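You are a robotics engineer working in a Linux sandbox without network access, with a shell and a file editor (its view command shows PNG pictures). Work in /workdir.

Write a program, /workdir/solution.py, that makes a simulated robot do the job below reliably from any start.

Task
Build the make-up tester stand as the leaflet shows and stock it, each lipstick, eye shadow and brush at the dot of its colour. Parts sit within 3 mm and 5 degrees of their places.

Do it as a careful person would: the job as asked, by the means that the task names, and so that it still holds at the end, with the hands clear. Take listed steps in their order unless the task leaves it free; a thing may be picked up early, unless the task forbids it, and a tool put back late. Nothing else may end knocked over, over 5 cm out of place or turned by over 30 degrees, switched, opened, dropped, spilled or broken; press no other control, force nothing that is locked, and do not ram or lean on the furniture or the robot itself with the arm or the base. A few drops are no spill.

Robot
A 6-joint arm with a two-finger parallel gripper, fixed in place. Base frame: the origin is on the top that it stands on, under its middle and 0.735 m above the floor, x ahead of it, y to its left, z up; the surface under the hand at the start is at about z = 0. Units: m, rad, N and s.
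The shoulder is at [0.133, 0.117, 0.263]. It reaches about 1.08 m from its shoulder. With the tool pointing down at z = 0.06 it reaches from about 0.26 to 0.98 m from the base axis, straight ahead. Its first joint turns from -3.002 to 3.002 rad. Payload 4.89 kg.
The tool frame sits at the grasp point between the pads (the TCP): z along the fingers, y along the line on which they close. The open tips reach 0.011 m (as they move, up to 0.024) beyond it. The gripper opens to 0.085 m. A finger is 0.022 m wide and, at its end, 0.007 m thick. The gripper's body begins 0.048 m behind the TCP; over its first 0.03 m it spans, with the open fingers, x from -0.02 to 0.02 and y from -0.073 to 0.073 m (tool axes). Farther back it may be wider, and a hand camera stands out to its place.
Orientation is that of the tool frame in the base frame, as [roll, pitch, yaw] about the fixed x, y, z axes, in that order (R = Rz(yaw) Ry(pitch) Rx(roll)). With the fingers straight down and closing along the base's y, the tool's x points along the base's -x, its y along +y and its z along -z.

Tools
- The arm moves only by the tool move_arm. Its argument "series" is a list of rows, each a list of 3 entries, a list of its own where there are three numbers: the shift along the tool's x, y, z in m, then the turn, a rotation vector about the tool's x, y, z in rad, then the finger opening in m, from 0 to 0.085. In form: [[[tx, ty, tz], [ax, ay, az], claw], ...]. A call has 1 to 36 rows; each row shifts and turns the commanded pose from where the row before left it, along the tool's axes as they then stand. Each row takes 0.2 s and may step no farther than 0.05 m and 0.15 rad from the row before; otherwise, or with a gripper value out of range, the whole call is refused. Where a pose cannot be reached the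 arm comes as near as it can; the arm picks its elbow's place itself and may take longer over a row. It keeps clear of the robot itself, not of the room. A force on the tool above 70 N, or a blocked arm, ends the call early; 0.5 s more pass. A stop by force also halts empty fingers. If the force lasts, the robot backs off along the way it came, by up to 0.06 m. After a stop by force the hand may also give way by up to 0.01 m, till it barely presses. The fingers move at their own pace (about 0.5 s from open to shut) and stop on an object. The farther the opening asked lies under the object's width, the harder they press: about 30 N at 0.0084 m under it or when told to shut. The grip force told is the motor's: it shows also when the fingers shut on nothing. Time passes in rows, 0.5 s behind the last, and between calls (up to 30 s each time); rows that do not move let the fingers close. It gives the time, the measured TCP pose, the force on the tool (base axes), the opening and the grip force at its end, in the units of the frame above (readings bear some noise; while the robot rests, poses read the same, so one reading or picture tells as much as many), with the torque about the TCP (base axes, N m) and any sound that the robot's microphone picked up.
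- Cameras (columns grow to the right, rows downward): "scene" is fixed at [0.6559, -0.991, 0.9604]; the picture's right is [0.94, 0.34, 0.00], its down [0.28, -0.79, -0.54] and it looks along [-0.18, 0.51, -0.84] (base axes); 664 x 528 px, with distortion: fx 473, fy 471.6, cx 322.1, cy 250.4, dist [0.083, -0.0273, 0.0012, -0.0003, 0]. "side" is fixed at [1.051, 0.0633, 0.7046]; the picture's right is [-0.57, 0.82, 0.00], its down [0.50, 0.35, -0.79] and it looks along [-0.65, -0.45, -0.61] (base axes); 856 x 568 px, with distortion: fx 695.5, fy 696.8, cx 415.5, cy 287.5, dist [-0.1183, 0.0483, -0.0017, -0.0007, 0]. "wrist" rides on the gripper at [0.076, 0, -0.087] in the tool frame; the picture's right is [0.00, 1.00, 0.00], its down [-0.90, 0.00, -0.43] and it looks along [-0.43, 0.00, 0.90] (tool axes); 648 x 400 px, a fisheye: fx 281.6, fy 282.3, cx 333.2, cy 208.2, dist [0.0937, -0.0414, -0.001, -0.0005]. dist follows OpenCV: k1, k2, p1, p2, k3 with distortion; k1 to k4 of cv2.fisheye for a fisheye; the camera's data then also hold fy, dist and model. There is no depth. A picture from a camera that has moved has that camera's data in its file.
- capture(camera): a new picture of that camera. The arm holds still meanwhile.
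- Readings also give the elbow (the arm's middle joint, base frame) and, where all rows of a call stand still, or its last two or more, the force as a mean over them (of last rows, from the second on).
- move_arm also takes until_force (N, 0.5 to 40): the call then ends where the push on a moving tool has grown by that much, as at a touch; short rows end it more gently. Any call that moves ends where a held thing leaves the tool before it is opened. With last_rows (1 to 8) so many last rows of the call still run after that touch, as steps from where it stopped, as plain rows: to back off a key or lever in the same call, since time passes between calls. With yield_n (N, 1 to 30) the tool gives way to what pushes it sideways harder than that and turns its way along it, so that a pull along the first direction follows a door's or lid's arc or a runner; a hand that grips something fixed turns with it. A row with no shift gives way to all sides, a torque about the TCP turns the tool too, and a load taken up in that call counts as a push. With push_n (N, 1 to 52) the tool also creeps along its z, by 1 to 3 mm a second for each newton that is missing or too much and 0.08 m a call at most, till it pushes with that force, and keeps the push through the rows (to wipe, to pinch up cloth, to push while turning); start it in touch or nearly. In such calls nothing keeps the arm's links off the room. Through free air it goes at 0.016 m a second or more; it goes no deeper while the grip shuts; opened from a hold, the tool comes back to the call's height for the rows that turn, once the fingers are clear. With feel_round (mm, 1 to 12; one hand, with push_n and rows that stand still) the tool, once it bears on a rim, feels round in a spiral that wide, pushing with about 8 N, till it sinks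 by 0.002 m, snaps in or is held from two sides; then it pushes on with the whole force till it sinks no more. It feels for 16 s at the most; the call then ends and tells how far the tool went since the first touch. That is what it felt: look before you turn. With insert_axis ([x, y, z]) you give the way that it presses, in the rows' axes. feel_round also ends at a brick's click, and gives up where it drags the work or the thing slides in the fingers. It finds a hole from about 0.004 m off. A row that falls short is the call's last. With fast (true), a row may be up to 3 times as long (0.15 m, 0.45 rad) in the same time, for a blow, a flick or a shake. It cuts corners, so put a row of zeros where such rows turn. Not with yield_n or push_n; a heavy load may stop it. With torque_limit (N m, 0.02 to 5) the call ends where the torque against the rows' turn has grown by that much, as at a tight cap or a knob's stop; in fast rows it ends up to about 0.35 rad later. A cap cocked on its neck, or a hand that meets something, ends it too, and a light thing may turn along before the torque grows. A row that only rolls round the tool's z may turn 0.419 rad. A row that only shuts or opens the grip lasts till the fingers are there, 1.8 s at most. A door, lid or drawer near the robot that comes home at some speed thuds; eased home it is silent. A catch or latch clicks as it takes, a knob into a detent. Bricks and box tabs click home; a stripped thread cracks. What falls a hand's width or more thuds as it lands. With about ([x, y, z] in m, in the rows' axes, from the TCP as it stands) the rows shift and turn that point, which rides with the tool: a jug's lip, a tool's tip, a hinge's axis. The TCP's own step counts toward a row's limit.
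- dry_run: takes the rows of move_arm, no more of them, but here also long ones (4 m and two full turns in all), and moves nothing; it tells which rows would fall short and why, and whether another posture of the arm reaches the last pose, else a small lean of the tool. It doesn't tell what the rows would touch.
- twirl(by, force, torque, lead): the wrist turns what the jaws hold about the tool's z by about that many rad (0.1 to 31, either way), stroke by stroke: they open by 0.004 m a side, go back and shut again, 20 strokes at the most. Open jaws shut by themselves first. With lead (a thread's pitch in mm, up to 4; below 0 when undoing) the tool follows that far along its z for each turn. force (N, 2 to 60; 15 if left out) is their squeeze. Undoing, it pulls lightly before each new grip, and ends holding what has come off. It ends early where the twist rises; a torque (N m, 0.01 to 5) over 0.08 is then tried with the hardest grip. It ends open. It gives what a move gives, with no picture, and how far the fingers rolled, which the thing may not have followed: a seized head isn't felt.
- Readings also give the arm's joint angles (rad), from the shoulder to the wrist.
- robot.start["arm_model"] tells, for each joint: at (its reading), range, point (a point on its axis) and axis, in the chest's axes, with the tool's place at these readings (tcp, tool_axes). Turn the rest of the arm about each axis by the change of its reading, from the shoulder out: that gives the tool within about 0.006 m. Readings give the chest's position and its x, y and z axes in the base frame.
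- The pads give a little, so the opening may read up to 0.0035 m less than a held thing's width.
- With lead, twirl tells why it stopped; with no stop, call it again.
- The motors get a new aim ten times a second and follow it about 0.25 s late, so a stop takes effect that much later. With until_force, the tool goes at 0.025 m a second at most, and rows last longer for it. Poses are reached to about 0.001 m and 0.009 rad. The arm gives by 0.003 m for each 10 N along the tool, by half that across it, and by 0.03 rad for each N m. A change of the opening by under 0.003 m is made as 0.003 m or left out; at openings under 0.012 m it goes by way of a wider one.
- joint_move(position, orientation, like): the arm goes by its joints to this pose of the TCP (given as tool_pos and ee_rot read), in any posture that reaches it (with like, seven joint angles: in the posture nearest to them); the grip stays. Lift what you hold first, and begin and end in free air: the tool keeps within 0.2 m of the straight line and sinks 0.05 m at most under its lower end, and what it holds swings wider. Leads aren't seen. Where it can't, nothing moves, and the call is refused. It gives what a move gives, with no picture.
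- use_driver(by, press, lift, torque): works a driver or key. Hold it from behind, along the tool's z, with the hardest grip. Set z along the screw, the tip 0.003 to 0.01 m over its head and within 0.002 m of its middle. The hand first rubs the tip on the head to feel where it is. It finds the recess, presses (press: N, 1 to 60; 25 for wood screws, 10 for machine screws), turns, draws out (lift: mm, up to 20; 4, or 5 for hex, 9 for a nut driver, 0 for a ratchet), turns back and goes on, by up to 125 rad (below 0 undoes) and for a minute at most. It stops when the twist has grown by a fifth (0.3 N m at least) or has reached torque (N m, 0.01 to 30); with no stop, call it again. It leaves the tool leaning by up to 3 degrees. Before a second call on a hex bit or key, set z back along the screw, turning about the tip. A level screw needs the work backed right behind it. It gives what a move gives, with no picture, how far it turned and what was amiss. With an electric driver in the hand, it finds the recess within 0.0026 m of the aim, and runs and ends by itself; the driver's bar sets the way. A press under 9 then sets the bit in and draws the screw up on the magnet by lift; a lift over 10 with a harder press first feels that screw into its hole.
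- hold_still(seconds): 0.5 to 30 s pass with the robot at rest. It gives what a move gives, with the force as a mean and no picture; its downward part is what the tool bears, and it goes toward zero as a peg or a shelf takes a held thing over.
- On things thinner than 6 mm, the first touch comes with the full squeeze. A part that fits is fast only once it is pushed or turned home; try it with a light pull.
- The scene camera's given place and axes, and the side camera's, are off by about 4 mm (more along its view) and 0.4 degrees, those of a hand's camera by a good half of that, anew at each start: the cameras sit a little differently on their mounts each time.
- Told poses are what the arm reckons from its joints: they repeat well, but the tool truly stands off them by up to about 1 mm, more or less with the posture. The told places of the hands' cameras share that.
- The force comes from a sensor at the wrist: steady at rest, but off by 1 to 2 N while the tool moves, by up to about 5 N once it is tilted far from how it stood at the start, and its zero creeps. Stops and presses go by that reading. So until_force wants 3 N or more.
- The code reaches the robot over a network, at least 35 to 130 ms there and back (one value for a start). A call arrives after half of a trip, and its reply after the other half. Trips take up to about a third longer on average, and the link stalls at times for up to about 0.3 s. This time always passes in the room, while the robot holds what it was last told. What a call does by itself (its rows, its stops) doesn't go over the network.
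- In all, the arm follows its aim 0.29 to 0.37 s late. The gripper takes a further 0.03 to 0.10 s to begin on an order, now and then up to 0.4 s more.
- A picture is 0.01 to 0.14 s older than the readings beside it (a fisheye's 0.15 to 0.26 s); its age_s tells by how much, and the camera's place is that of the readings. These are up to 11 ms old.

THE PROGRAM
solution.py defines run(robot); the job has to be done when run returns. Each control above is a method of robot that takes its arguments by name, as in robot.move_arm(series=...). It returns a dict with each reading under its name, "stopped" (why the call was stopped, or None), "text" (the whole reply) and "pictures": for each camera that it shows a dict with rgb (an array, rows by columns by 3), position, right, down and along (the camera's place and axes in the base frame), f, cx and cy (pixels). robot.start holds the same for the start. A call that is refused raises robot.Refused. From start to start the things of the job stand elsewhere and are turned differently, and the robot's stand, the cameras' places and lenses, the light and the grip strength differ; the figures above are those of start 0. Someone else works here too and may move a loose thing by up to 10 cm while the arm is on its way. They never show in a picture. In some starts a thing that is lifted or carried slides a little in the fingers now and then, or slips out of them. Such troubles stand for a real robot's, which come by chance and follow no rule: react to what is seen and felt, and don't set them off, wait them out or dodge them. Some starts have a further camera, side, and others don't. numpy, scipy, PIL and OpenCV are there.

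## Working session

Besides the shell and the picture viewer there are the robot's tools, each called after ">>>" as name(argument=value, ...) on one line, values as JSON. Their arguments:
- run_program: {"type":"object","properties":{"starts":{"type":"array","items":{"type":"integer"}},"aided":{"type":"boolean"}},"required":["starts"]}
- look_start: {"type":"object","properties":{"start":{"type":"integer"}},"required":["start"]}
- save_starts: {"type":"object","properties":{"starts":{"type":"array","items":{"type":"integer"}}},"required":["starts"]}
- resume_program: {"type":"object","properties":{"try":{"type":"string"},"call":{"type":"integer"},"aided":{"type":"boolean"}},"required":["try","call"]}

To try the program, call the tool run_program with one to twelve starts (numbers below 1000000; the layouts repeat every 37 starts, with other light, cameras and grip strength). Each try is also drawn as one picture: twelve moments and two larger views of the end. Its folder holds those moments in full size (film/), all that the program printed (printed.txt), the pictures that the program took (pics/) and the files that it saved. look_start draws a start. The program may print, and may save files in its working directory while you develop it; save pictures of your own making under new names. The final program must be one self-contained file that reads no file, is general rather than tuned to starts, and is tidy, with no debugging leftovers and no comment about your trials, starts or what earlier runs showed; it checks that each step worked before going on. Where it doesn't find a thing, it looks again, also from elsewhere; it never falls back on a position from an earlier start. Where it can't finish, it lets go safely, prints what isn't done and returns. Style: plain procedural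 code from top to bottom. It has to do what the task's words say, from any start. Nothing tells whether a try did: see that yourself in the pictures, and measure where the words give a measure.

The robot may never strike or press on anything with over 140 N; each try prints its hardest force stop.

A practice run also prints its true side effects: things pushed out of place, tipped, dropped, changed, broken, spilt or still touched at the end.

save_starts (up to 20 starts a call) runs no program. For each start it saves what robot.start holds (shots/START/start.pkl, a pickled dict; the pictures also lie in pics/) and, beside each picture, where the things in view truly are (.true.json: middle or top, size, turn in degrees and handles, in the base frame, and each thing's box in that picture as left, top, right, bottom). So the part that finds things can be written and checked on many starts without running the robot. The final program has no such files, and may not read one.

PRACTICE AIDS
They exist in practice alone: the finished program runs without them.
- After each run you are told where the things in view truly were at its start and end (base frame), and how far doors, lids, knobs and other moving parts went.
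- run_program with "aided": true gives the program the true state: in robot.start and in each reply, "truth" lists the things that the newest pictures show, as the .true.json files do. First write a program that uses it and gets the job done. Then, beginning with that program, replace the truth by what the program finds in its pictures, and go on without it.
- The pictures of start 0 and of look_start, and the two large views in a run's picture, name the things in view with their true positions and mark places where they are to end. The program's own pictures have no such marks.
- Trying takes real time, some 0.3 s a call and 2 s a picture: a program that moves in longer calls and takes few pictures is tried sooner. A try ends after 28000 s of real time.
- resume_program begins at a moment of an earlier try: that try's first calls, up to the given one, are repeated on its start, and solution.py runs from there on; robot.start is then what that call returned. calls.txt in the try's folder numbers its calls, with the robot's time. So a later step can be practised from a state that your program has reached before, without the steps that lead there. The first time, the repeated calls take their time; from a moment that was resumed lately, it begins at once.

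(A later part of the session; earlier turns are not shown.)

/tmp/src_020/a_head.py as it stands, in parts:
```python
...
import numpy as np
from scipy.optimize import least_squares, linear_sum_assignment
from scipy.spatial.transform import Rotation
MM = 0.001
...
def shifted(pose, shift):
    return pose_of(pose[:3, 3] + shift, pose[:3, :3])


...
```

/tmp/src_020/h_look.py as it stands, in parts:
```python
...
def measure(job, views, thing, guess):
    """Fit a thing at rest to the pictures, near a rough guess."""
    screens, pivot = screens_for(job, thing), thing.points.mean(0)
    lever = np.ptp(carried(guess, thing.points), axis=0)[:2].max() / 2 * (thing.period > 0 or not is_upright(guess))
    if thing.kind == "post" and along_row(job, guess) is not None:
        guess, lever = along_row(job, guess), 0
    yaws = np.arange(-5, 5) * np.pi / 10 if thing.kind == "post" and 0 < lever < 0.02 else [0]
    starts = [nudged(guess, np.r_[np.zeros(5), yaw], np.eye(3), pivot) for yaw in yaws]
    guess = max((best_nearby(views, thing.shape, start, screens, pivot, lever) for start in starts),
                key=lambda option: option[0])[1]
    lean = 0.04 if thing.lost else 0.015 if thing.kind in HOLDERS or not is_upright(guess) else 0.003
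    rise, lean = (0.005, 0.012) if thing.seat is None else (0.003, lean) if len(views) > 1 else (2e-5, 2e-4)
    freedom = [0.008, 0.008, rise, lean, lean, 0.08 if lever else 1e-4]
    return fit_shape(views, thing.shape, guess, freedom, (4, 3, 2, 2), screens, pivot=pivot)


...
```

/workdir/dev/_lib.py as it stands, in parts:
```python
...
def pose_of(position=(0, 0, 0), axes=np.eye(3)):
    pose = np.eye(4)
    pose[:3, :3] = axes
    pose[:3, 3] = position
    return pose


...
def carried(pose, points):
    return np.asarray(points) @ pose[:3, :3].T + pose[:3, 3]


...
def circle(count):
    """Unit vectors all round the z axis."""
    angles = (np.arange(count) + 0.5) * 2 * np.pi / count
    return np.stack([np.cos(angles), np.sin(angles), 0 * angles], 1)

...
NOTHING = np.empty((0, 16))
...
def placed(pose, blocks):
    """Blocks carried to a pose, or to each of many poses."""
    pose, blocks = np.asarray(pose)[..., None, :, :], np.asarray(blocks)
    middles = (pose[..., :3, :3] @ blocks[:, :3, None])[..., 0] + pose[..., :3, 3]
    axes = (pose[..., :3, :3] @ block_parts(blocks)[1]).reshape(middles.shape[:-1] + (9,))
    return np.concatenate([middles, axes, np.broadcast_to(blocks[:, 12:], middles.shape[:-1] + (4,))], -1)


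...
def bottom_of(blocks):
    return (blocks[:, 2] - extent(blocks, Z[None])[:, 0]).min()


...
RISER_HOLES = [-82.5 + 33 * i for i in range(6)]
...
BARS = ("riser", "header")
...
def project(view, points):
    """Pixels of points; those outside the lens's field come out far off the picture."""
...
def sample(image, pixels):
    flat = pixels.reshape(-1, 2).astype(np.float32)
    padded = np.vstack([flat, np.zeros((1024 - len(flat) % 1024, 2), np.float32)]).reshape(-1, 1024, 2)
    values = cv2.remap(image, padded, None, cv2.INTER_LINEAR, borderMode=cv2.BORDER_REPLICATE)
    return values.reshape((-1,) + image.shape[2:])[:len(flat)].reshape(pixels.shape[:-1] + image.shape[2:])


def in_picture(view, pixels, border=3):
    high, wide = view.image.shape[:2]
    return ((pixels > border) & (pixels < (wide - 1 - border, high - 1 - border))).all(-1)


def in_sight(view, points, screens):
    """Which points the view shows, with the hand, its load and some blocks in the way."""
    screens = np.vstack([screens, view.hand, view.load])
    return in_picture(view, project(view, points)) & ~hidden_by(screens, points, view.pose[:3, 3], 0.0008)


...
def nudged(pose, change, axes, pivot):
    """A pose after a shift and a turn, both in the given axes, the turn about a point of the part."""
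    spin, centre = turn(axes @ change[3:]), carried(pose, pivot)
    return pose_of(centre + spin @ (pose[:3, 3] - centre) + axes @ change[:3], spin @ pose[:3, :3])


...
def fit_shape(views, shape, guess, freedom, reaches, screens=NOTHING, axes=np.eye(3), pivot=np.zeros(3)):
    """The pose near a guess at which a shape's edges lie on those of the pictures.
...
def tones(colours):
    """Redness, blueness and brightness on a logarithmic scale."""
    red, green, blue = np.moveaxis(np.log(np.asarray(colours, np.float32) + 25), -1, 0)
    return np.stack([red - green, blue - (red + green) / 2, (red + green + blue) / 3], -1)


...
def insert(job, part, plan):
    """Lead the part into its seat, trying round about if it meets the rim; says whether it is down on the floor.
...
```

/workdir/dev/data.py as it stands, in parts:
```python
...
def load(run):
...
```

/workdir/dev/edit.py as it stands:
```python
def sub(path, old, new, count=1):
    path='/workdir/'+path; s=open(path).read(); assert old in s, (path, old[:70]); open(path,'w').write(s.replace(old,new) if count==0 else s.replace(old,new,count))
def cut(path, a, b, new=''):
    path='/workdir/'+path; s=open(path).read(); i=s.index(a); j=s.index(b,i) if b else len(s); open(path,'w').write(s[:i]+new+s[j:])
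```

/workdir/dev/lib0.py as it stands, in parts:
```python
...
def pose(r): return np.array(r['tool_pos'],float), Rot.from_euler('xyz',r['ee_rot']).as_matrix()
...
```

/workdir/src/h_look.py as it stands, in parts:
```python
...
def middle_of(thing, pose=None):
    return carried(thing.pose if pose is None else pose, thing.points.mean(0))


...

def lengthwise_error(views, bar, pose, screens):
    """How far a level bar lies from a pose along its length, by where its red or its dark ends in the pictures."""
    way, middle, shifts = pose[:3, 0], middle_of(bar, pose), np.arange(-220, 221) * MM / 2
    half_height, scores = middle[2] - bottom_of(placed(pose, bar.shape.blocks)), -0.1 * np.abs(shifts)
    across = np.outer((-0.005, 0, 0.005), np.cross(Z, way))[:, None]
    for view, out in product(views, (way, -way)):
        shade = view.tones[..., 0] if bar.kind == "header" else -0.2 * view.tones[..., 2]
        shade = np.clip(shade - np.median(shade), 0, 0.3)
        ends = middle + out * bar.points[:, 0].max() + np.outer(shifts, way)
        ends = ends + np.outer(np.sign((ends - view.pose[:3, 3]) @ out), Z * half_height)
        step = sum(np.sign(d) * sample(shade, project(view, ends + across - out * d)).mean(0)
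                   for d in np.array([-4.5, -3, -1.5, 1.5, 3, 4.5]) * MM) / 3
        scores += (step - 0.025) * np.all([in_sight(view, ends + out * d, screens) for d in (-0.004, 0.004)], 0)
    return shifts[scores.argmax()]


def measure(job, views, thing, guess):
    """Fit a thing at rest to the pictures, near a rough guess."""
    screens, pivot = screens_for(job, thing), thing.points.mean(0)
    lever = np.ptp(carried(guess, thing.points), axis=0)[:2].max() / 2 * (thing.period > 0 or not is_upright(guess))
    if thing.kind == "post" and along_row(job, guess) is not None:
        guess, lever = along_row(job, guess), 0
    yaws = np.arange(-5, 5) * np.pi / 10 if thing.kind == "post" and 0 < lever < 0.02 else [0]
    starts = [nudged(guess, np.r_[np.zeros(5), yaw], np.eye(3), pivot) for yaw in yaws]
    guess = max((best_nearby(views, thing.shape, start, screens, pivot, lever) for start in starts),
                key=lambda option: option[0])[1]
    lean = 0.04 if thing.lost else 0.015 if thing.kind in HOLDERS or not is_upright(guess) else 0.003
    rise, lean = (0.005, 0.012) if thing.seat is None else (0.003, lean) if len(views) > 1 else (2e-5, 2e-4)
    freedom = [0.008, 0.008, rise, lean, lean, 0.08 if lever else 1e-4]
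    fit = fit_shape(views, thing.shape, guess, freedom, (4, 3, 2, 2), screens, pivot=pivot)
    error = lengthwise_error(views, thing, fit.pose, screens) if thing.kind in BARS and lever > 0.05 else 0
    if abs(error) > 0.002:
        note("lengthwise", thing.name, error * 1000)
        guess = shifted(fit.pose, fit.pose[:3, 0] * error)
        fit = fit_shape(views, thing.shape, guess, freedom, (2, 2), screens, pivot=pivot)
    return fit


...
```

View /workdir/v/a.png

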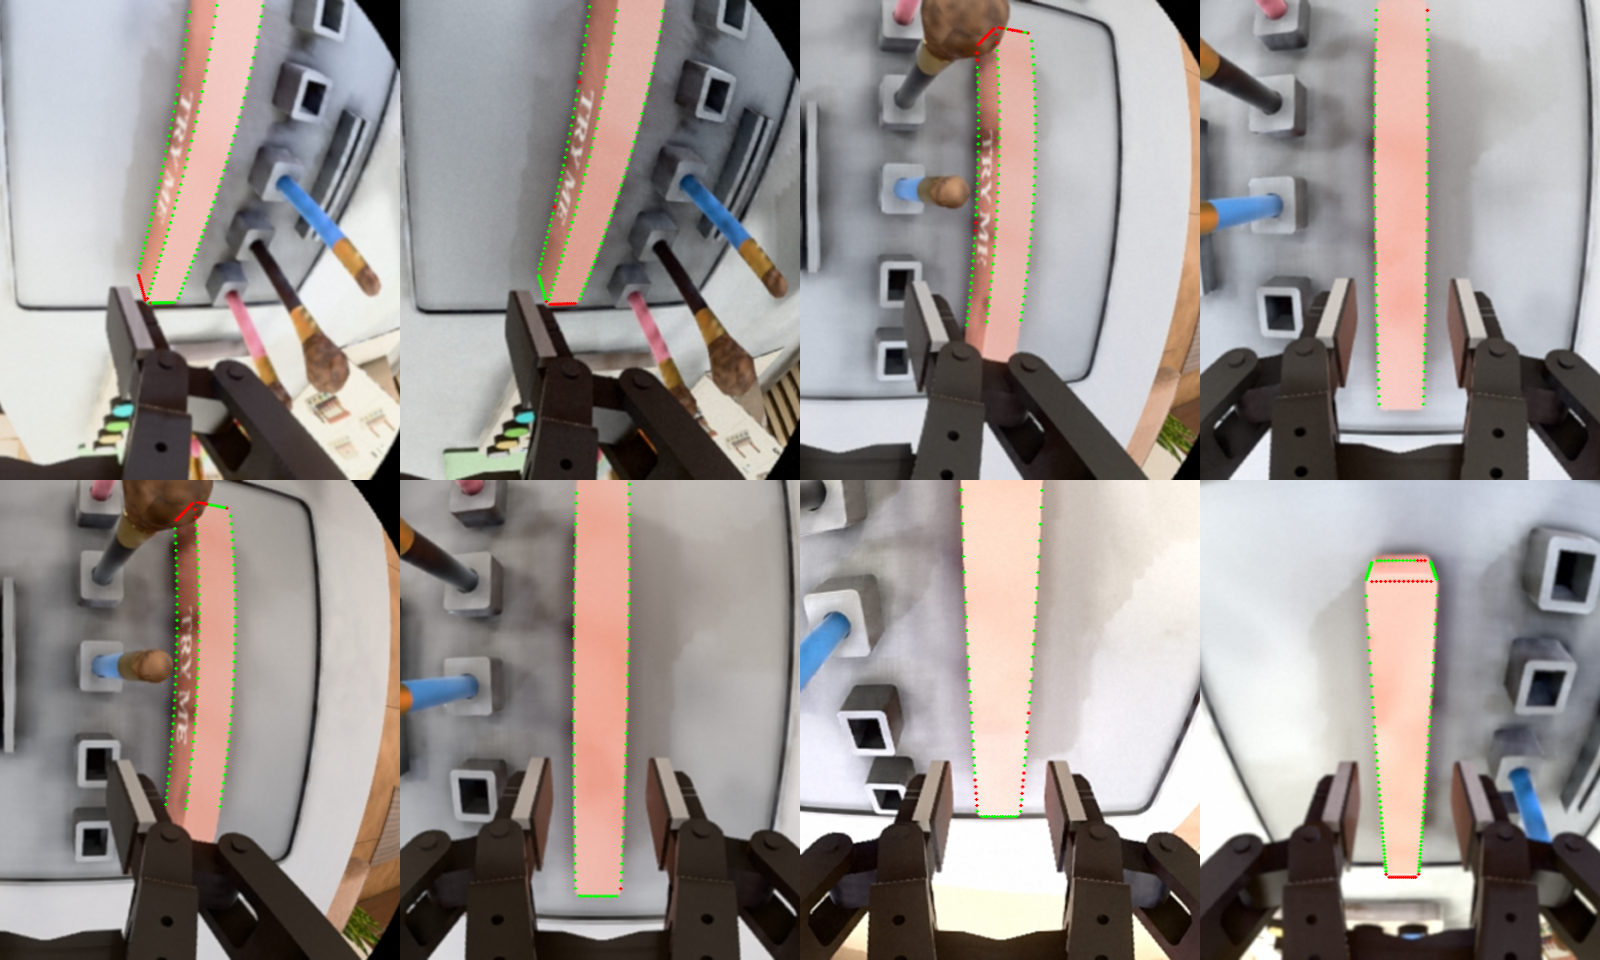

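```bash
cd /workdir; python3 - <<'E'
import sys; sys.path.insert(0,'dev')
from edit import *
cut('src/h_look.py','def lengthwise_error(','def measure(job','''def lengthwise_error(views, bar, pose, screens):
    """How far a level bar lies from a pose along its length, by where its red or its dark ends in the pictures."""
    way, middle, shifts = pose[:3, 0], middle_of(bar, pose), np.arange(-220, 221) * MM / 2
    half_height, votes = middle[2] - bottom_of(placed(pose, bar.shape.blocks)), -0.1 * np.abs(shifts)
    patch = np.array([way * x + np.cross(Z, way) * y for x in (-0.0015, 0, 0.0015) for y in (-0.005, 0, 0.005)])
    for view, out in product(views, (way, -way)):
        shade = view.tones[..., 0] if bar.kind == "header" else -0.2 * view.tones[..., 2]
        shade = np.clip(shade - np.median(shade), 0, 0.3)
        ends = middle + out * bar.points[:, 0].max() + np.outer(shifts, way)
        ends += np.outer(np.sign((ends - view.pose[:3, 3]) @ out), Z * half_height)
        inside, outside = (sample(shade, project(view, ends[:, None] + patch + out * d)).mean(1) for d in (-0.002, 0.002))
        step = (inside - outside) * (outside < 0.5 * inside)
        peaks = step * (step > 0.035) * (step == maximum_filter1d(step, 25)) * in_sight(view, ends, screens)
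        votes += np.convolve(peaks, np.hanning(15), "same")
    return shifts[votes.argmax()]


''')
sub('src/a_head.py','from scipy.optimize','from scipy.ndimage import maximum_filter1d\nfrom scipy.optimize')
sub('src/h_look.py','''        guess = shifted(fit.pose, fit.pose[:3, 0] * error)
        fit = fit_shape(views, thing.shape, guess, freedom, (2, 2), screens, pivot=pivot)
''','''        slid = fit_shape(views, thing.shape, shifted(fit.pose, fit.pose[:3, 0] * error), freedom, (2, 2), screens, pivot=pivot)
        fit = slid if slid.count > 0.9 * fit.count else fit
''')
E
cd dev; OMP_NUM_THREADS=1 python3 bars.py header 017 018 019 020
```

```text
017_start53 | sv 0.91 y-0.1 -0.2 | side 0.84 y-0.0 0.0 | near 0.97 y0.0 -0.1 | both 0.91 y-0.0 0.0
017_start55 | sv 0.72 y-0.3 -0.5 | side 0.88 y-0.0 7.7 | near 0.57 y-0.2 0.0 | both 0.74 y0.0 0.0
017_start56 | sv 0.73 y-2.4 -0 -3 -0 -0 -0 -0 -0 | side 0.89 y0.0 7.9 | near 0.57 y-0.2 0.0 | both 0.73 y0.0 0.0
017_start57 | sv 0.78 y0.2 -0.5 | side 0.89 y0.0 1 -3 1 -27 21 -71 65 | near 0.67 y-0.2 0 -0 2 -1 -0 -1 -1 | both 0.79 y0.0 -0 -0 -1 -1 -1 -1 -2
017_start58 | sv 0.75 y-1.8 -0.4 | side 0.88 y-0.0 8.3 | near 0.56 y-0.1 0 -3 -0 -0 -0 -0 -0 | both 0.72 y0.0 0 -3 0 0 0 0 0
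017_start59 | sv 0.90 y0.1 0.4 | side 0.87 y-0.0 1.4 | near 0.70 y0.1 0 -2 0 0 0 0 0 | both 0.80 y0.0 0 -2 -0 -0 -0 -0 -0
018_start60 | sv 0.89 y-1.7 -0.4 | side 0.86 y-0.0 0.1 | near 0.99 y0.0 -0.2 | both 0.92 y-0.0 0.0
018_start61 none
018_start62 lost
018_start63 | sv 0.88 y-0.2 -0.7 | side 1.00 y-0.0 -1 -13 6 -27 24 -68 72 | near 0.99 y0.0 0.0 | both 0.99 y-0.0 0.1
018_start64 | sv 0.78 y-3.2 3 2 4 1 1 1 1 | side 0.88 y-0.0 1 1 8 -32 21 -75 65 | near 0.71 y0.0 -0.0 | both 0.78 y-0.0 0.0
018_start65 | sv 0.73 y-1.4 0.0 | side 0.90 y0.0 -0.2 | near 0.80 y-0.0 0.0 | both 0.85 y0.0 -0.0
018_start66 | sv 0.77 y-0.3 -0.3 | side 0.87 y0.0 9.0 | near 0.80 y-0.1 0 -3 -0 -0 -0 -0 0 | both 0.81 y-0.0 -0 -3 -0 -0 -0 -0 -0
018_start67 | sv 0.81 y-0.0 -3.1 | side 0.86 y-0.0 -3 -5 -3 -3 -3 -3 -3 | near 0.55 y0.1 -2 -2 -4 -4 -4 -4 -4 | both 0.79 y0.1 -2.5
018_start68 | sv 0.75 y2.3 -1.8 | side 0.83 y-0.0 -0.2 | near 0.99 y0.0 0.1 | both 0.90 y-0.0 0.0
018_start69 lost
018_start70 | sv 0.69 y-0.0 0.2 | side 0.86 y0.1 7.9 | near 0.79 y-0.1 0 -2 -0 -0 -0 -0 -0 | both 0.79 y0.0 0 -2 0 0 0 -0 -0
018_start71 none
019_start61 | sv 0.74 y-0.9 -0.7 | side 0.89 y-0.0 6.9 | near 0.76 y0.0 -0 -3 -0 -0 -0 -0 -0 | both 0.83 y0.0 -0 -3 0 -0 -0 -0 -0
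019_start64 | sv 0.65 y-0.6 -2.2 | side 0.87 y0.0 6.2 | near 0.63 y-0.1 -2 -2 -5 -5 -5 -5 -5 | both 0.73 y-0.0 -2.2
019_start71 | sv 0.91 y-2.3 -0.1 | side 0.87 y-0.0 9.3 | near 0.75 y0.0 0 0 2 0 0 0 0 | both 0.82 y-0.0 0 0 2 0 0 0 0
020_start72 | sv 0.86 y-0.0 7.4 | side 0.94 y-0.0 -5 -13 6 -31 25 -61 71 | near 0.96 y0.0 0 -0 7 0 3 0 3 | both 0.95 y0.0 0 3 3 3 3 0 1
020_start73 | sv 0.76 y0.1 -0.2 | side 0.87 y0.0 0.0 | near 0.74 y-0.1 0.5 | both 0.81 y0.0 0.0
020_start74 none
020_start75 | sv 0.81 y-0.7 -0.5 | side 0.84 y0.1 0.1 | near 1.00 y-0.0 -0.2 | both 0.91 y-0.0 0.0
020_start76 | sv 0.83 y-0.2 -0.6 | side 0.89 y0.0 0.1 | near 0.75 y0.1 -0.2 | both 0.83 y0.0 0.0
020_start77 | sv 0.83 y-1.2 0.4 | side 0.87 y0.1 9.3 | near 0.74 y-0.1 0 -2 0 0 0 0 0 | both 0.82 y0.0 -0.0
020_start78 | sv 0.87 y-0.9 7.1 | side 0.96 y-0.0 -5 -17 5 -37 35 -68 75 | near 1.00 y0.0 7.2 | both 0.99 y0.0 7.1
020_start79 | sv 0.81 y1.7 0.3 | side 0.75 y0.0 -1.0 | near 0.89 y-0.0 0.1 | both 0.79 y-0.0 -0.0
020_start80 | sv 0.67 y-1.7 -0.3 | side 0.85 y-0.0 7.8 | near 0.74 y0.0 -0.0 | both 0.82 y0.0 0.0
020_start81 | sv 0.89 y0.2 0.6 | side 0.95 y-0.0 0 -15 6 -20 27 -65 72 | near 0.98 y0.0 -0.0 | both 0.96 y0.0 0.0
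020_start82 | sv 0.80 y-0.9 1.0 | side 0.84 y0.1 0.0 | near 0.85 y-0.1 -2.8 | both 0.78 y-0.0 -3 -3 0 0 0 0 -0
020_start83 | sv 0.73 y0.0 -0.2 | side 0.97 y0.0 8.0 | near 0.76 y-0.3 0 -3 0 0 0 0 0 | both 0.82 y0.0 -0 -3 -1 -0 -1 -1 -1
```

```bash
cd /workdir/dev; cat > /tmp/s1.py <<'E'
import sys; sys.path.insert(0,'/workdir/dev')
from data import *
ims=[]
for run,w in (('017_start55',0),('019_start71',0),('020_start82',1),('020_start72',1),('018_start67',1),('019_start64',1)):
    job,D,V=load(run); t=[x for x in job.things if x.name=='header'][0]; G=D['log']
    N=open(f'/workdir/runs/{run}/notes.txt').read().split('\n')
    tp=[float(l.split()[0]) for l in N if f'plan header' in l]
    k=max(i for i,e in enumerate(G) if e['t']<=tp[0]+0.06)
    j=max(i for i in range(k) if G[i]['tag'].startswith('side_view') or G[i]['tag'].startswith('view_from_above<side'))
    v=V[k if w else j]; P=G[k+1]['poses']['header']
    for e in (-1,1):
        c=carried(P,(e*.1,0,.031))
        px=project(v,c)
        if not in_picture(v,px) or (c-v.pose[:3,3])@P[:3,0]*e<0: continue
        pts=carried(P,[(e*(.1+d*MM),0,.031) for d in range(-14,15,2)])
        print(run,e,np.round(sample(v.tones[...,0],project(v,pts))*100).astype(int),in_sight(v,pts,NOTHING)*1)
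        S=10; im=cv2.imread(v.file); M=np.float32([[S,0,200-px[0]*S],[0,S,200-px[1]*S]]); im=cv2.warpAffine(im,M,(400,400),flags=cv2.INTER_CUBIC)
        for d in (-10,-5,0,5,10):
            q=(project(v,carried(P,(e*(.1+d*MM),0,.031)))-px)*S+200; cv2.circle(im,tuple(np.int32(q)),3,(0,255,0) if d==0 else (255,0,0),-1)
        ims.append(im)
ims+= [ims[0]*0]*(8-len(ims))
cv2.imwrite('/workdir/v/a.png',np.vstack([np.hstack(ims[i:i+4]) for i in range(0,8,4)]))
E
python3 /tmp/s1.py
```

```text
017_start55 1 [18 19 19 18 18 16 14 13 17 23 14  3  1  0  0] [1 1 1 1 1 1 1 1 1 1 1 1 1 1 0]
019_start71 1 [28 28 27 27 27 27 25 20 17 17 23  7  0 -1 -2] [1 1 1 1 1 1 1 1 1 1 1 1 1 1 1]
020_start82 -1 [ 7  7  7  8  8  7  7 16 13  4  0  0  0  0  0] [1 1 1 1 1 1 1 1 1 1 1 1 1 1 1]
020_start72 -1 [17 17 18 20 18 14  9  3  2  4  4  3  3  2  1] [1 1 1 1 1 1 1 1 1 1 1 1 1 1 1]
018_start67 1 [23 22 22 21 17 12  7  4  2  2  2  2  2  1  1] [1 1 1 1 1 1 1 1 1 1 1 1 1 1 1]
019_start64 1 [14 14 13 11  8  4  1  0  0  0  0  0  0  0  0] [1 1 1 1 1 1 1 1 1 1 1 1 1 1 1]
```

View /workdir/v/a.png

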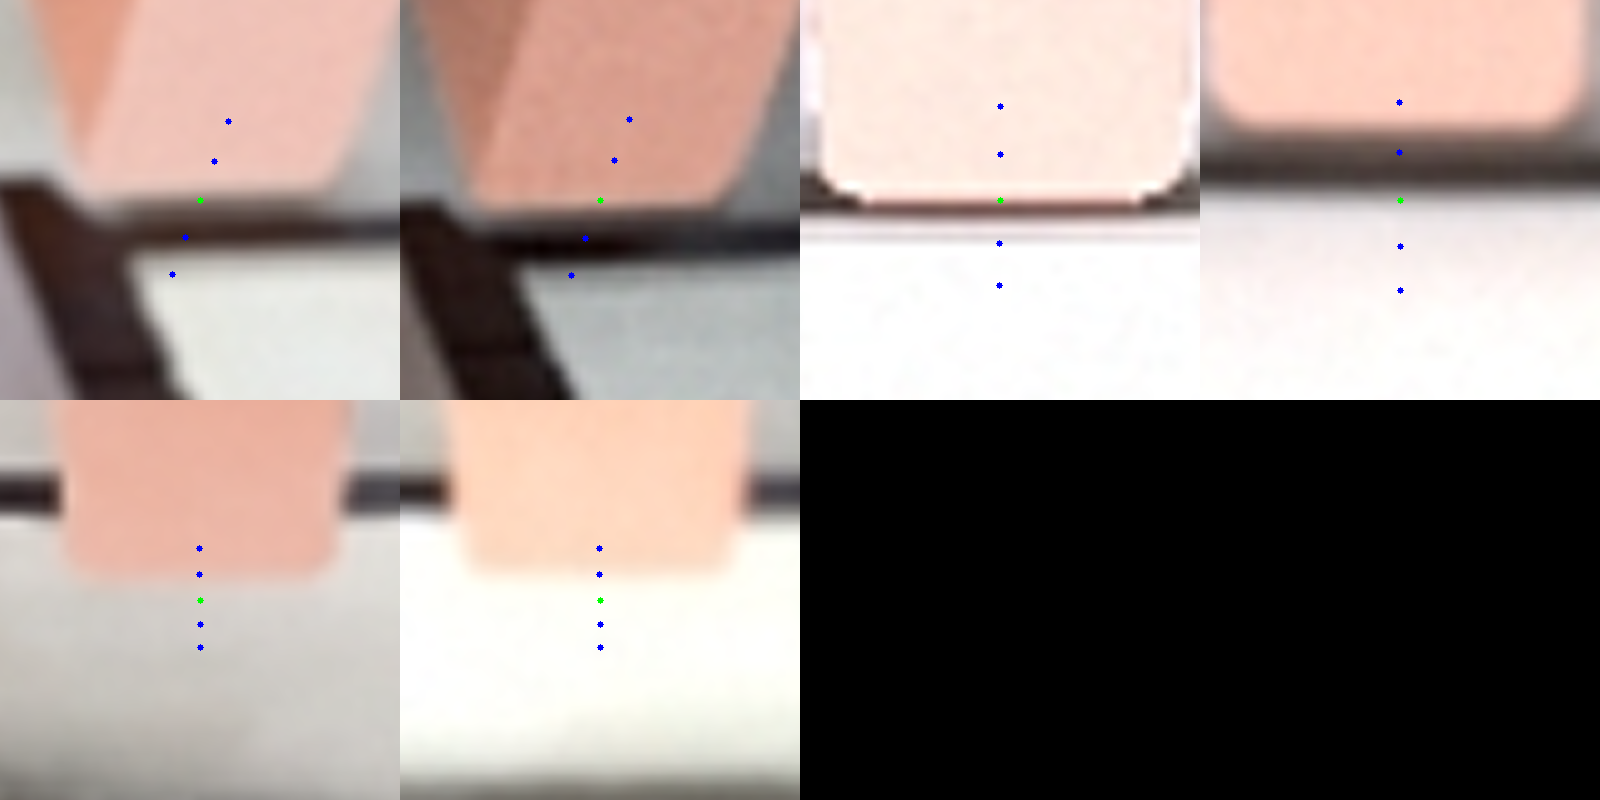

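```bash
cd /workdir; python3 - <<'E'
import sys; sys.path.insert(0,'dev')
from edit import *
sub('src/h_look.py','''        shade = view.tones[..., 0] if bar.kind == "header" else -0.2 * view.tones[..., 2]
''','''        red, green, _ = np.moveaxis(view.image / 255, -1, 0)
        shade = (red - green) * green if bar.kind == "header" else -0.4 * green
''')
sub('src/h_look.py','step > 0.035','step > 0.02')
E
cd dev; OMP_NUM_THREADS=1 python3 bars.py header 017 018 019 020;  OMP_NUM_THREADS=1 python3 bars.py riser 017 018 019 020
```

```text
017_start53 | sv 0.91 y-0.1 -0.2 | side 0.84 y-0.0 0.0 | near 0.97 y0.0 -0.1 | both 0.91 y-0.0 0.0
017_start55 | sv 0.72 y-0.3 -0.5 | side 0.89 y-0.0 -0 -0 -3 -0 -3 -3 -3 | near 0.57 y-0.2 0 0 2 0 0 0 0 | both 0.74 y0.0 0.0
017_start56 | sv 0.73 y-2.4 -0.3 | side 0.88 y0.0 0.1 | near 0.57 y-0.2 0.0 | both 0.73 y0.0 0.0
017_start57 | sv 0.78 y0.2 -0.5 | side 0.89 y0.0 1.4 | near 0.67 y-0.2 0.0 | both 0.79 y0.0 -0 -0 2 -0 -0 -0 -0
017_start58 | sv 0.75 y-1.8 -0.4 | side 0.81 y0.0 0.2 | near 0.56 y-0.1 0.0 | both 0.72 y0.0 0.0
017_start59 | sv 0.90 y0.1 0.4 | side 0.87 y-0.0 1.4 | near 0.70 y0.1 0.1 | both 0.80 y0.0 0.0
018_start60 | sv 0.89 y-1.7 -0.4 | side 0.86 y-0.0 0.1 | near 0.99 y0.0 -0.2 | both 0.92 y-0.0 0.0
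018_start61 none
018_start62 lost
018_start63 | sv 0.88 y-0.2 -0.7 | side 1.00 y-0.0 -1 -13 6 -27 24 -68 72 | near 0.99 y0.0 0.0 | both 0.99 y-0.0 0.1
018_start64 | sv 0.78 y-3.2 3 2 4 4 4 3 4 | side 0.88 y-0.0 1.0 | near 0.71 y0.0 -0 0 2 -0 -0 -0 -0 | both 0.78 y-0.0 0.0
018_start65 | sv 0.73 y-1.4 0.0 | side 0.90 y0.0 -0.2 | near 0.80 y-0.0 0.0 | both 0.85 y0.0 -0.0
018_start66 | sv 0.77 y-0.3 -0.3 | side 0.91 y0.0 3 -3 -3 -0 -0 -0 -0 | near 0.80 y-0.1 0.0 | both 0.81 y-0.0 -0.1
018_start67 | sv 0.81 y-0.0 -3.1 | side 0.86 y-0.0 -3 -5 -3 -3 -3 -3 -3 | near 0.55 y0.1 -1.6 | both 0.79 y0.1 -2.5
018_start68 | sv 0.75 y2.3 -1.8 | side 0.83 y-0.0 -0.2 | near 0.99 y0.0 0.1 | both 0.90 y-0.0 0.0
018_start69 lost
018_start70 | sv 0.69 y-0.0 0.2 | side 0.88 y0.0 -2.5 | near 0.79 y-0.1 0 -2 -0 -0 -0 -0 -0 | both 0.79 y0.0 0 -2 -0 0 -0 -0 -0
018_start71 none
019_start61 | sv 0.74 y-0.9 -0.7 | side 0.90 y-0.0 0.0 | near 0.76 y0.0 -0 -0 2 -0 0 0 0 | both 0.83 y0.0 -0.0
019_start64 | sv 0.65 y-0.6 -2.2 | side 0.89 y0.1 -0.6 | near 0.63 y-0.1 -2.2 | both 0.73 y-0.0 -2.2
019_start71 | sv 0.91 y-2.3 -0.1 | side 0.88 y-0.0 1.3 | near 0.75 y0.0 0 2 2 2 2 2 2 | both 0.82 y-0.0 0 2 2 2 2 2 2
020_start72 | sv 0.86 y-0.0 7.4 | side 0.94 y-0.0 -5 -13 6 -31 25 -61 71 | near 0.98 y0.0 7.3 | both 0.92 y0.0 7.4
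020_start73 | sv 0.76 y0.1 -0.2 | side 0.87 y0.0 0.0 | near 0.74 y-0.1 0.5 | both 0.81 y0.0 0.0
020_start74 none
020_start75 | sv 0.81 y-0.7 -0.5 | side 0.84 y0.1 0.1 | near 1.00 y-0.0 -0.2 | both 0.91 y-0.0 0.0
020_start76 | sv 0.83 y-0.2 -0.6 | side 0.89 y0.0 0.1 | near 0.74 y0.1 2 2 4 2 2 2 2 | both 0.83 y0.0 0.0
020_start77 | sv 0.83 y-1.2 0.4 | side 0.97 y0.1 -0.3 | near 0.74 y-0.1 0 0 2 0 0 0 0 | both 0.82 y0.0 -0.0
020_start78 | sv 0.87 y-0.9 7.1 | side 0.96 y-0.0 -5 -17 5 -37 35 -68 75 | near 1.00 y0.0 7.2 | both 0.99 y0.0 7.2
020_start79 | sv 0.81 y1.7 0.3 | side 0.75 y0.0 -1.0 | near 0.89 y-0.0 0.1 | both 0.79 y-0.0 -0.0
020_start80 | sv 0.67 y-1.7 -0.3 | side 0.88 y-0.0 0.3 | near 0.74 y0.0 -0 -0 2 -0 -0 -0 -0 | both 0.82 y0.0 0 0 2 0 0 0 0
020_start81 | sv 0.89 y0.2 0.6 | side 0.95 y-0.0 0 -15 6 -20 27 -65 72 | near 0.98 y0.0 -0.0 | both 0.96 y0.0 0.0
020_start82 | sv 0.80 y-0.9 1.0 | side 0.84 y0.1 0.0 | near 0.85 y-0.1 -2.8 | both 0.85 y0.0 0.0
020_start83 | sv 0.73 y0.0 -0.2 | side 0.91 y0.0 -0.2 | near 0.76 y-0.3 0.0 | both 0.82 y0.0 -0 -3 -0 -0 -1 -0 -1
017_start53 | sv 0.88 y-0.2 -0.4 | side 0.94 y-0.0 0 -1 0 -33 33 -66 66 | near 0.77 y0.0 -0 -2 3 -33 33 -66 66 | both 0.85 y-0.0 -0 -2 1 -33 33 -0 66
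017_start55 | sv 0.85 y0.1 0.2 | side 0.97 y0.0 -0.1 | near 0.69 y-0.1 0 -0 0 -33 33 -66 66 | both 0.83 y0.0 0.0
017_start56 | sv 0.83 y0.2 -0.3 | side 0.98 y0.1 0 0 0 -33 33 -1 66 | near 0.75 y-0.2 -0 -1 -0 -33 33 -66 66 | both 0.84 y0.0 -0 -0 0 -0 0 -66 66
017_start57 | sv 0.86 y0.4 -0.2 | side 0.96 y0.0 0.1 | near 0.87 y-0.0 -0 -0 -0 -33 33 -66 66 | both 0.90 y-0.0 0.0
017_start58 | sv 0.83 y0.2 -0.2 | side 0.93 y0.0 0 0 0 -33 33 -66 0 | near 0.68 y-0.2 -0 -0 0 -33 33 -66 66 | both 0.80 y0.0 0 0 0 -33 33 -66 66
017_start59 | sv 0.94 y0.1 0.3 | side 0.94 y0.0 -0 -0 0 -0 33 -1 -0 | near 0.69 y-0.6 -0 -1 14 -33 33 -66 66 | both 0.78 y-0.0 -0.0
018_start60 | sv 0.89 y0.2 -0.2 | side 0.93 y-0.0 0 0 0 -33 33 -66 66 | near 0.78 y0.0 -0 -2 4 -33 33 -66 66 | both 0.85 y0.0 -0 -0 0 -33 33 -66 66
018_start61 | sv 0.85 y-0.3 -0.9 | side 0.99 y0.1 0.2 | near 0.69 y-0.2 -0 -1 -0 -33 33 -66 65 | both 0.82 y0.1 0.0
018_start62 | sv 0.93 y0.2 -0.2 | side 0.96 y-0.0 0 0 0 -33 33 -66 66 | near 0.84 y0.0 -0 -99 -99 -33 33 -66 66 | both 0.87 y0.0 0 -3 2 -33 33 -66 66
018_start63 | sv 0.38 y-9.3 -27.6 | side 0.93 y0.0 -0 -0 -0 -33 33 -66 66 | near 0.81 y-0.1 0 -2 5 -33 33 -66 66 | both 0.87 y0.0 0 -1 10 -33 33 -66 66
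018_start64 | sv 0.86 y-0.4 -1 -1 -0 -33 33 -66 66 | side 0.91 y-0.1 1 1 1 -32 34 -65 67 | near 0.67 y0.1 -0 -0 0 -33 33 -66 66 | both 0.74 y0.0 -0 -0 0 -33 33 -66 66
018_start65 | sv 0.87 y-0.4 0.4 | side 0.96 y-0.0 0.1 | near 0.69 y0.2 -0 -0 -0 -33 33 -66 66 | both 0.83 y0.0 0.0
018_start66 | sv 0.92 y-0.2 -0.2 | side 0.96 y0.0 0.1 | near 0.67 y-0.4 -0 -1 -0 -33 33 -66 66 | both 0.82 y-0.0 -0.0
018_start67 | sv 0.81 y0.0 -0.4 | side 0.94 y0.1 -0 -0 -0 -33 33 -66 66 | near 0.87 y-0.1 0 0 0 -33 33 -66 66 | both 0.88 y0.0 -0 -0 0 -33 33 -66 66
018_start68 | sv 0.90 y0.0 -1 -1 -1 -34 32 -67 65 | side 0.95 y-0.1 0 -5 0 -33 33 -66 66 | near 0.90 y0.1 -0.1 | both 0.91 y-0.0 -0 -1 0 -33 33 -66 66
018_start69 | sv 0.91 y-0.1 0.1 | side 0.97 y0.1 0 -0 2 -33 33 -66 66 | near 0.82 y-0.0 -0 -2 3 -33 33 -66 66 | both 0.89 y0.0 -0 -1 3 -33 33 -66 66
018_start70 | sv 0.82 y0.2 0.2 | side 0.93 y0.1 -0.0 | near 0.69 y-0.3 -0 -0 -0 -33 33 -66 66 | both 0.78 y0.0 0.0
018_start71 | sv 0.88 y0.2 0.2 | side 0.96 y0.0 -0.0 | near 0.65 y-0.1 0 -0 0 -33 33 -66 66 | both 0.81 y-0.0 0.0
019_start61 | sv 0.84 y-0.2 -0.6 | side 1.00 y0.0 -0.1 | near 0.69 y-0.1 0 0 0 -33 33 -66 66 | both 0.83 y0.0 -0.0
019_start64 | sv 0.79 y-0.3 -0.3 | side 0.92 y0.1 1 1 1 -32 34 -65 67 | near 0.85 y-0.1 -0 -0 2 -33 33 -66 66 | both 0.79 y0.0 0 0 1 -33 33 -66 67
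019_start71 | sv 0.90 y-0.1 0.1 | side 0.97 y0.0 0.0 | near 0.69 y-0.1 -0 -0 -0 -33 33 -66 66 | both 0.83 y-0.0 0.0
020_start72 | sv 0.82 y0.4 -0.2 | side 0.83 y-0.0 0 -0 0 -33 33 -66 66 | near 0.72 y0.1 0 -1 1 -33 33 -66 66 | both 0.77 y-0.0 0 -0 0 -33 33 -66 66
020_start73 | sv 0.86 y0.1 0.0 | side 0.96 y0.0 -0.0 | near 0.84 y-0.1 0 0 0 -33 33 -66 66 | both 0.87 y0.0 0.0
020_start74 | sv 0.90 y-0.4 0 0 0 -33 33 -66 0 | side 0.94 y0.1 1 1 1 -32 34 -65 67 | near 0.79 y-0.1 -0 -1 -1 -33 33 -66 66 | both 0.86 y0.0 0 -0 1 -33 33 -66 66
020_start75 | sv 0.92 y-0.5 -0.1 | side 0.94 y-0.0 0 0 0 -33 33 -66 66 | near 0.79 y0.0 -0 -1 3 -33 33 -66 66 | both 0.84 y0.0 -0 -1 3 -33 33 -66 66
020_start76 | sv 0.91 y0.3 0.2 | side 0.94 y0.1 0 0 0 -33 33 -66 66 | near 0.84 y-0.1 -0 -0 4 -33 33 -66 66 | both 0.89 y0.0 0 -0 0 -33 33 -66 66
020_start77 | sv 0.89 y0.1 0.4 | side 0.98 y0.0 0 0 0 -33 33 -66 66 | near 0.88 y-0.0 -0.2 | both 0.90 y-0.0 0 0 0 -33 33 -66 66
020_start78 | sv 0.79 y-0.0 0.2 | side 0.89 y-0.0 0 -2 0 -33 33 -66 66 | near 0.79 y-0.0 0 -4 4 -33 33 -66 66 | both 0.84 y-0.0 -0 -3 0 -33 33 -66 66
020_start79 | sv 0.92 y-0.3 -0.3 | side 0.82 y0.0 -0.0 | near 0.59 y-0.1 -0 -2 4 -33 33 -66 66 | both 0.71 y-0.0 -0 0 2 -0 -0 -0 -0
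020_start80 lost
020_start81 | sv 0.89 y0.2 -0.6 | side 0.91 y0.0 0 0 0 -33 33 -66 66 | near 0.67 y-2.9 -3 -3 12 -36 30 -69 63 | both 0.50 y0.0 -0 -4 -9 -33 33 -9 66
020_start82 | sv 0.94 y0.1 0.9 | side 0.91 y0.0 1.1 | near 0.85 y0.0 -0 -2 2 -33 33 -66 66 | both 0.80 y0.0 0 -1 1 1 1 1 1
020_start83 lost
```

```bash
cd /workdir; cp /tmp/src_020/h_look.py src/; python3 - <<'E'
import sys; sys.path.insert(0,'dev')
from edit import *
sub('src/h_look.py','''def measure(job, views, thing, guess):
''','''def end_error(views, header, pose, screens):
    """How far the header lies from a pose along its length, by where its red ends in the pictures."""
    way, middle, shifts = pose[:3, 0], middle_of(header, pose), np.arange(-220, 221) * MM / 2
    half_height, votes = middle[2] - bottom_of(placed(pose, header.shape.blocks)), -0.1 * np.abs(shifts)
    patch = np.array([way * x + np.cross(Z, way) * y for x in (-0.0015, 0, 0.0015) for y in (-0.005, 0, 0.005)])
    for view, out in product(views, (way, -way)):
        red, green, _ = np.moveaxis(view.image / 255, -1, 0)
        redness = np.clip((red - green) * green - np.median((red - green) * green), 0, 0.3)
        ends = middle + out * header.points[:, 0].max() + np.outer(shifts, way)
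        ends += np.outer(np.sign((ends - view.pose[:3, 3]) @ out), Z * half_height)
        inside, outside = (sample(redness, project(view, ends[:, None] + patch + out * d)).mean(1)
                           for d in (-0.002, 0.002))
        step = (inside - outside) * (outside < 0.5 * inside)
        peaks = step * (step > 0.02) * (step == maximum_filter1d(step, 25)) * in_sight(view, ends, screens)
        votes += np.convolve(peaks, np.hanning(15), "same")
    return shifts[votes.argmax()]


def best_lengthwise(views, bar, fit, freedom, screens):
    """A level bar's fit, or a better one along its length: where the header ends, or the riser's holes repeat."""
    if bar.kind == "header":
        errors, needed = [end_error(views, bar, fit.pose, screens)], 0.9 * fit.count
    else:
        errors, needed = np.arange(-3, 4) * (RISER_HOLES[1] - RISER_HOLES[0]) * MM, 1.03 * fit.count
    others = [fit_shape(views, bar.shape, fit.pose @ pose_of(X * error), freedom, (2, 2), screens)
              for error in errors if abs(error) > 0.002]
    return max([other for other in others if other.count > needed], key=lambda other: other.count, default=fit)


def measure(job, views, thing, guess):
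''')
sub('src/h_look.py','''    starts = [nudged(guess, np.r_[np.zeros(5), yaw], np.eye(3), pivot) for yaw in yaws]
''','''    slides = (0, -0.012, 0.012) if thing.kind == "riser" and lever > 0.05 else [0]
    starts = [nudged(guess, np.r_[guess[:3, 0] * slide, 0, 0, yaw], np.eye(3), pivot) for yaw in yaws for slide in slides]
''')
sub('src/h_look.py','''    return fit_shape(views, thing.shape, guess, freedom, (4, 3, 2, 2), screens, pivot=pivot)
''','''    fit = fit_shape(views, thing.shape, guess, freedom, (4, 3, 2, 2), screens, pivot=pivot)
    return best_lengthwise(views, thing, fit, freedom, screens) if thing.kind in BARS and lever > 0.05 else fit
''')
E
cd dev; time OMP_NUM_THREADS=1 python3 bars.py riser 017 018 019 020
```

```text
017_start53 | sv 0.88 y-0.2 -0.4 | side 0.94 y-0.0 0.1 | near 0.77 y0.0 -0.1 | both 0.85 y-0.0 -0.0
017_start55 | sv 0.85 y0.1 0.2 | side 0.97 y0.0 -0 -0 -0 -0 33 -0 -0 | near 0.69 y-0.1 0.0 | both 0.83 y0.0 0.0
017_start56 | sv 0.83 y0.2 -0.3 | side 0.98 y0.1 0.2 | near 0.75 y-0.2 -0.1 | both 0.84 y0.0 -0.0
017_start57 | sv 0.86 y0.4 -0.2 | side 0.96 y0.0 0 0 0 0 33 0 0 | near 0.87 y-0.0 -0.2 | both 0.90 y-0.0 0.0
017_start58 | sv 0.83 y0.2 -0.2 | side 0.93 y0.0 0.1 | near 0.68 y-0.2 -0.2 | both 0.80 y0.0 0.0
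017_start59 | sv 0.94 y0.1 0.3 | side 0.94 y0.0 -0.0 | near 0.69 y-0.6 -0.1 | both 0.78 y-0.0 -0.0
018_start60 | sv 0.89 y0.2 -0.2 | side 0.93 y-0.0 0.4 | near 0.78 y0.0 -0.1 | both 0.85 y0.0 -0.0
018_start61 | sv 0.85 y-0.3 -0.9 | side 0.99 y0.1 0.2 | near 0.69 y-0.2 -0.1 | both 0.82 y0.1 0.0
018_start62 | sv 0.93 y0.2 -0.2 | side 0.96 y-0.0 0 0 0 -33 0 0 0 | near 0.84 y0.0 -0.3 | both 0.87 y0.0 0.1
018_start63 | sv 0.59 y-12.0 -94 71 -94 71 -28 38 -28 | side 0.93 y0.0 -0.1 | near 0.81 y-0.1 0.1 | both 0.87 y0.0 0.0
018_start64 | sv 0.86 y-0.4 -0.5 | side 0.91 y-0.1 0.5 | near 0.67 y0.1 -0.1 | both 0.74 y0.0 -0.0
018_start65 | sv 0.87 y-0.4 0.4 | side 0.96 y-0.0 0.1 | near 0.69 y0.2 -0.1 | both 0.83 y0.0 0.0
018_start66 | sv 0.92 y-0.2 -0.2 | side 0.96 y0.0 0.1 | near 0.67 y-0.4 -0.1 | both 0.82 y-0.0 -0.0
018_start67 | sv 0.81 y0.0 -0.4 | side 0.94 y0.1 -0.0 | near 0.87 y-0.1 0.1 | both 0.88 y0.0 -0.0
018_start68 | sv 0.90 y0.0 -1.0 | side 0.95 y-0.1 0 0 0 -33 0 0 0 | near 0.90 y0.1 -0.1 | both 0.91 y-0.0 -0.0
018_start69 | sv 0.91 y-0.1 0.1 | side 0.97 y0.1 0.0 | near 0.82 y-0.0 -0.0 | both 0.89 y0.0 -0.0
018_start70 | sv 0.82 y0.2 0.2 | side 0.93 y0.1 -0.0 | near 0.69 y-0.3 -0.0 | both 0.78 y0.0 0.0
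018_start71 | sv 0.88 y0.2 0.2 | side 0.96 y0.0 -0 -0 -0 -0 33 -0 -0 | near 0.65 y-0.1 0.0 | both 0.81 y-0.0 0.0
019_start61 | sv 0.84 y-0.2 -0.6 | side 1.00 y0.0 -0.1 | near 0.69 y-0.1 0.2 | both 0.83 y0.0 -0.0
019_start64 | sv 0.79 y-0.3 -0.3 | side 0.92 y0.1 0.7 | near 0.85 y-0.1 -0.1 | both 0.79 y0.0 0.0
019_start71 | sv 0.90 y-0.1 0.1 | side 0.97 y0.0 0 0 0 0 33 0 0 | near 0.69 y-0.1 -0.1 | both 0.83 y-0.0 0.0
020_start72 | sv 0.82 y0.4 -0.2 | side 0.83 y-0.0 0.1 | near 0.72 y0.1 0.0 | both 0.77 y-0.0 0.0
020_start73 | sv 0.86 y0.1 0.0 | side 0.96 y0.0 -0 -0 -0 -0 33 -0 -0 | near 0.84 y-0.1 0.1 | both 0.87 y0.0 0.0
020_start74 | sv 0.90 y-0.4 0.0 | side 0.94 y0.1 0.5 | near 0.79 y-0.1 -0.1 | both 0.86 y0.0 0.0
020_start75 | sv 0.92 y-0.5 -0.1 | side 0.94 y-0.0 0.3 | near 0.79 y0.0 -0.2 | both 0.84 y0.0 -0.1
020_start76 | sv 0.91 y0.3 0.2 | side 0.94 y0.1 0.3 | near 0.84 y-0.1 -0.1 | both 0.89 y0.0 0.0
020_start77 | sv 0.89 y0.1 0.4 | side 0.98 y0.0 0.2 | near 0.88 y-0.0 -0.2 | both 0.90 y-0.0 0.0
020_start78 | sv 0.79 y-0.0 0.2 | side 0.89 y-0.0 0.0 | near 0.79 y-0.0 0.0 | both 0.84 y-0.0 -0.0
020_start79 | sv 0.92 y-0.3 -0.3 | side 0.82 y0.0 -0.0 | near 0.59 y-0.1 -0.0 | both 0.71 y-0.0 -0.0
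020_start80 lost
020_start81 | sv 0.89 y0.2 -0.6 | side 0.91 y0.0 0.0 | near 0.81 y-2.9 30.1 | both 0.50 y0.0 -0.0
020_start82 | sv 0.94 y0.1 0.9 | side 0.91 y0.0 1.1 | near 0.85 y0.0 -0.1 | both 0.80 y0.0 0.0
020_start83 lost
real	0m39.803s
user	1m15.474s
sys	0m1.499s
```

```bash
cd /workdir; python3 - <<'E'
import glob,re,collections,numpy as np
T=collections.defaultdict(list); S=collections.defaultdict(list)
for r in sorted(glob.glob('runs/01[6-9]*')+glob.glob('runs/02*')):
    try: N=open(r+'/notes.txt').read().split('\n')
    except: continue
    cur=None; last=None; insp=False
    for l in N:
        if '=====' in l: cur=l.split('=====')[1].strip(); last=None
        m=re.search(r'touch (\d+) (\w+) (\[.*?\])',l)
        if m: last=(int(m[1]),m[2],eval(m[3])[2])
        m=re.search(r'sits\? ([a-z ]+) (\[.*?\]) (\S+) (\S+) (\S+) (\S+)',l)
        if m and last:
            k=m[1].split()[-1]; T[k].append((last[2],r[5:],last[0],last[1])); last=None
        if m and m[1]=='riser': S['riser'].append((eval(m[2])[2],float(m[3]),float(m[5]),r[5:],eval(m[2])[:2]))
for k,v in T.items():
    v.sort(); a=np.array([x[0] for x in v]); print(k,len(v),np.percentile(a,[1,10,50,90,99]).round(1),v[:3],v[-4:])
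v=sorted(S['riser']); print(v[:3],v[-6:]); v.sort(key=lambda x:x[1]); print(v[-5:]); v.sort(key=lambda x:x[2]); print(v[:6])
E
```

```text
riser 36 [-0.8 -0.5 -0.   0.4  2.2] [(-0.9109, '017_start56', 4, 'True'), (-0.6579, '016_start53', 12, 'True'), (-0.5128, '020_start76', 4, 'True')] [(0.433, '020_start83', 4, 'True'), (0.5282, '017_start59', 4, 'True'), (2.1185, '020_start81', 12, 'True'), (2.2389, '018_start60', 12, 'True')]
lipstick 215 [-1.7 -0.6 -0.1  0.4  1.8] [(-4.7529, '020_start81', 4, 'True'), (-1.9744, '020_start80', 4, 'True'), (-1.7997, '018_start64', 4, 'True')] [(1.6935, '018_start67', 12, 'True'), (1.8037, '018_start69', 12, 'True'), (1.8065, '018_start67', 12, 'True'), (2.4608, '018_start62', 12, 'True')]
shadow 175 [-1.2 -0.9 -0.3  0.3  2.8] [(-1.4941, '018_start63', 12, 'True'), (-1.2325, '020_start82', 12, 'True'), (-1.2282, '017_start55', 12, 'True')] [(2.5526, '020_start72', 12, 'True'), (2.7156, '020_start76', 12, 'True'), (3.0179, '020_start76', 12, 'True'), (3.0986, '018_start66', 12, 'True')]
post 70 [-1.5 -1.  -0.4  0.5  0.9] [(-1.6754, '019_start61', 4, 'True'), (-1.3982, '020_start80', 4, 'True'), (-1.2979, '017_start53', 4, 'True')] [(0.645, '020_start76', 4, 'True'), (0.7144, '017_start53', 4, 'True'), (0.7276, '018_start60', 12, 'True'), (1.384, '018_start69', 4, 'True')]
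mirror 32 [-1.7 -1.3 -0.7  1.2  4.9] [(-1.8154, '018_start68', 4, 'True'), (-1.5057, '018_start63', 4, 'True'), (-1.4279, '017_start56', 4, 'True')] [(1.2633, '017_start58', 4, 'True'), (1.2704, '020_start78', 4, 'True'), (2.963, '020_start83', 12, 'True'), (5.7923, '018_start67', 12, 'True')]
header 32 [-0.7 -0.1  0.6  1.3  2.8] [(-0.7838, '020_start72', 4, 'True'), (-0.6505, '019_start71', 4, 'True'), (-0.2067, '017_start55', 4, 'True')] [(1.3528, '019_start64', 12, 'True'), (1.4259, '018_start62', 12, 'True'), (1.4962, '018_start68', 4, 'True'), (3.4195, '020_start80', 12, 'True')]
brush 97 [-1.3 -0.6  0.1  0.7  1.1] [(-1.7775, '017_start57', 4, 'True'), (-1.2336, '018_start63', 4, 'True'), (-0.9948, '020_start77', 12, 'True')] [(0.8998, '017_start57', 4, 'True'), (0.9318, '018_start65', 4, 'True'), (1.0463, '018_start70', 4, 'True'), (1.1669, '017_start59', 4, 'True')]
[(-0.642, 0.4281, 0.7865, '020_start72', [0.2896, 0.0276]), (-0.5795, 0.1987, 0.7864, '016_start53', [0.1006, -0.4705]), (-0.5537, 0.2533, 0.8284, '018_start71', [0.3616, 0.5283])] [(0.0537, 0.4124, 0.8184, '020_start77', [0.2228, 0.2223]), (0.0945, 0.1555, 0.8254, '020_start78', [0.0389, -0.2649]), (0.1224, 0.3336, 0.7643, '017_start58', [-0.2665, 0.16]), (0.2484, 0.1269, 0.877, '016_start39', [0.3284, 0.4971]), (0.2828, 0.4279, 0.8026, '019_start64', [0.2955, 0.2392]), (2.4726, 1.6503, 0.7515, '020_start81', [-0.2177, -0.7733])]
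[(-0.0192, 0.4275, 0.827, '018_start63', [-0.0498, -0.527]), (0.2828, 0.4279, 0.8026, '019_start64', [0.2955, 0.2392]), (-0.642, 0.4281, 0.7865, '020_start72', [0.2896, 0.0276]), (-0.2451, 0.6021, 0.9138, '020_start75', [-0.3788, -0.0746]), (2.4726, 1.6503, 0.7515, '020_start81', [-0.2177, -0.7733])]
[(-0.4748, 0.3669, 0.7287, '018_start64', [0.2131, -0.1644]), (2.4726, 1.6503, 0.7515, '020_start81', [-0.2177, -0.7733]), (-0.2937, 0.2827, 0.7546, '018_start67', [0.6682, -0.0117]), (0.1224, 0.3336, 0.7643, '017_start58', [-0.2665, 0.16]), (-0.149, 0.275, 0.7676, '020_start80', [0.2278, -0.0758]), (-0.4316, 0.2665, 0.7771, '020_start73', [0.137, 0.417])]
```

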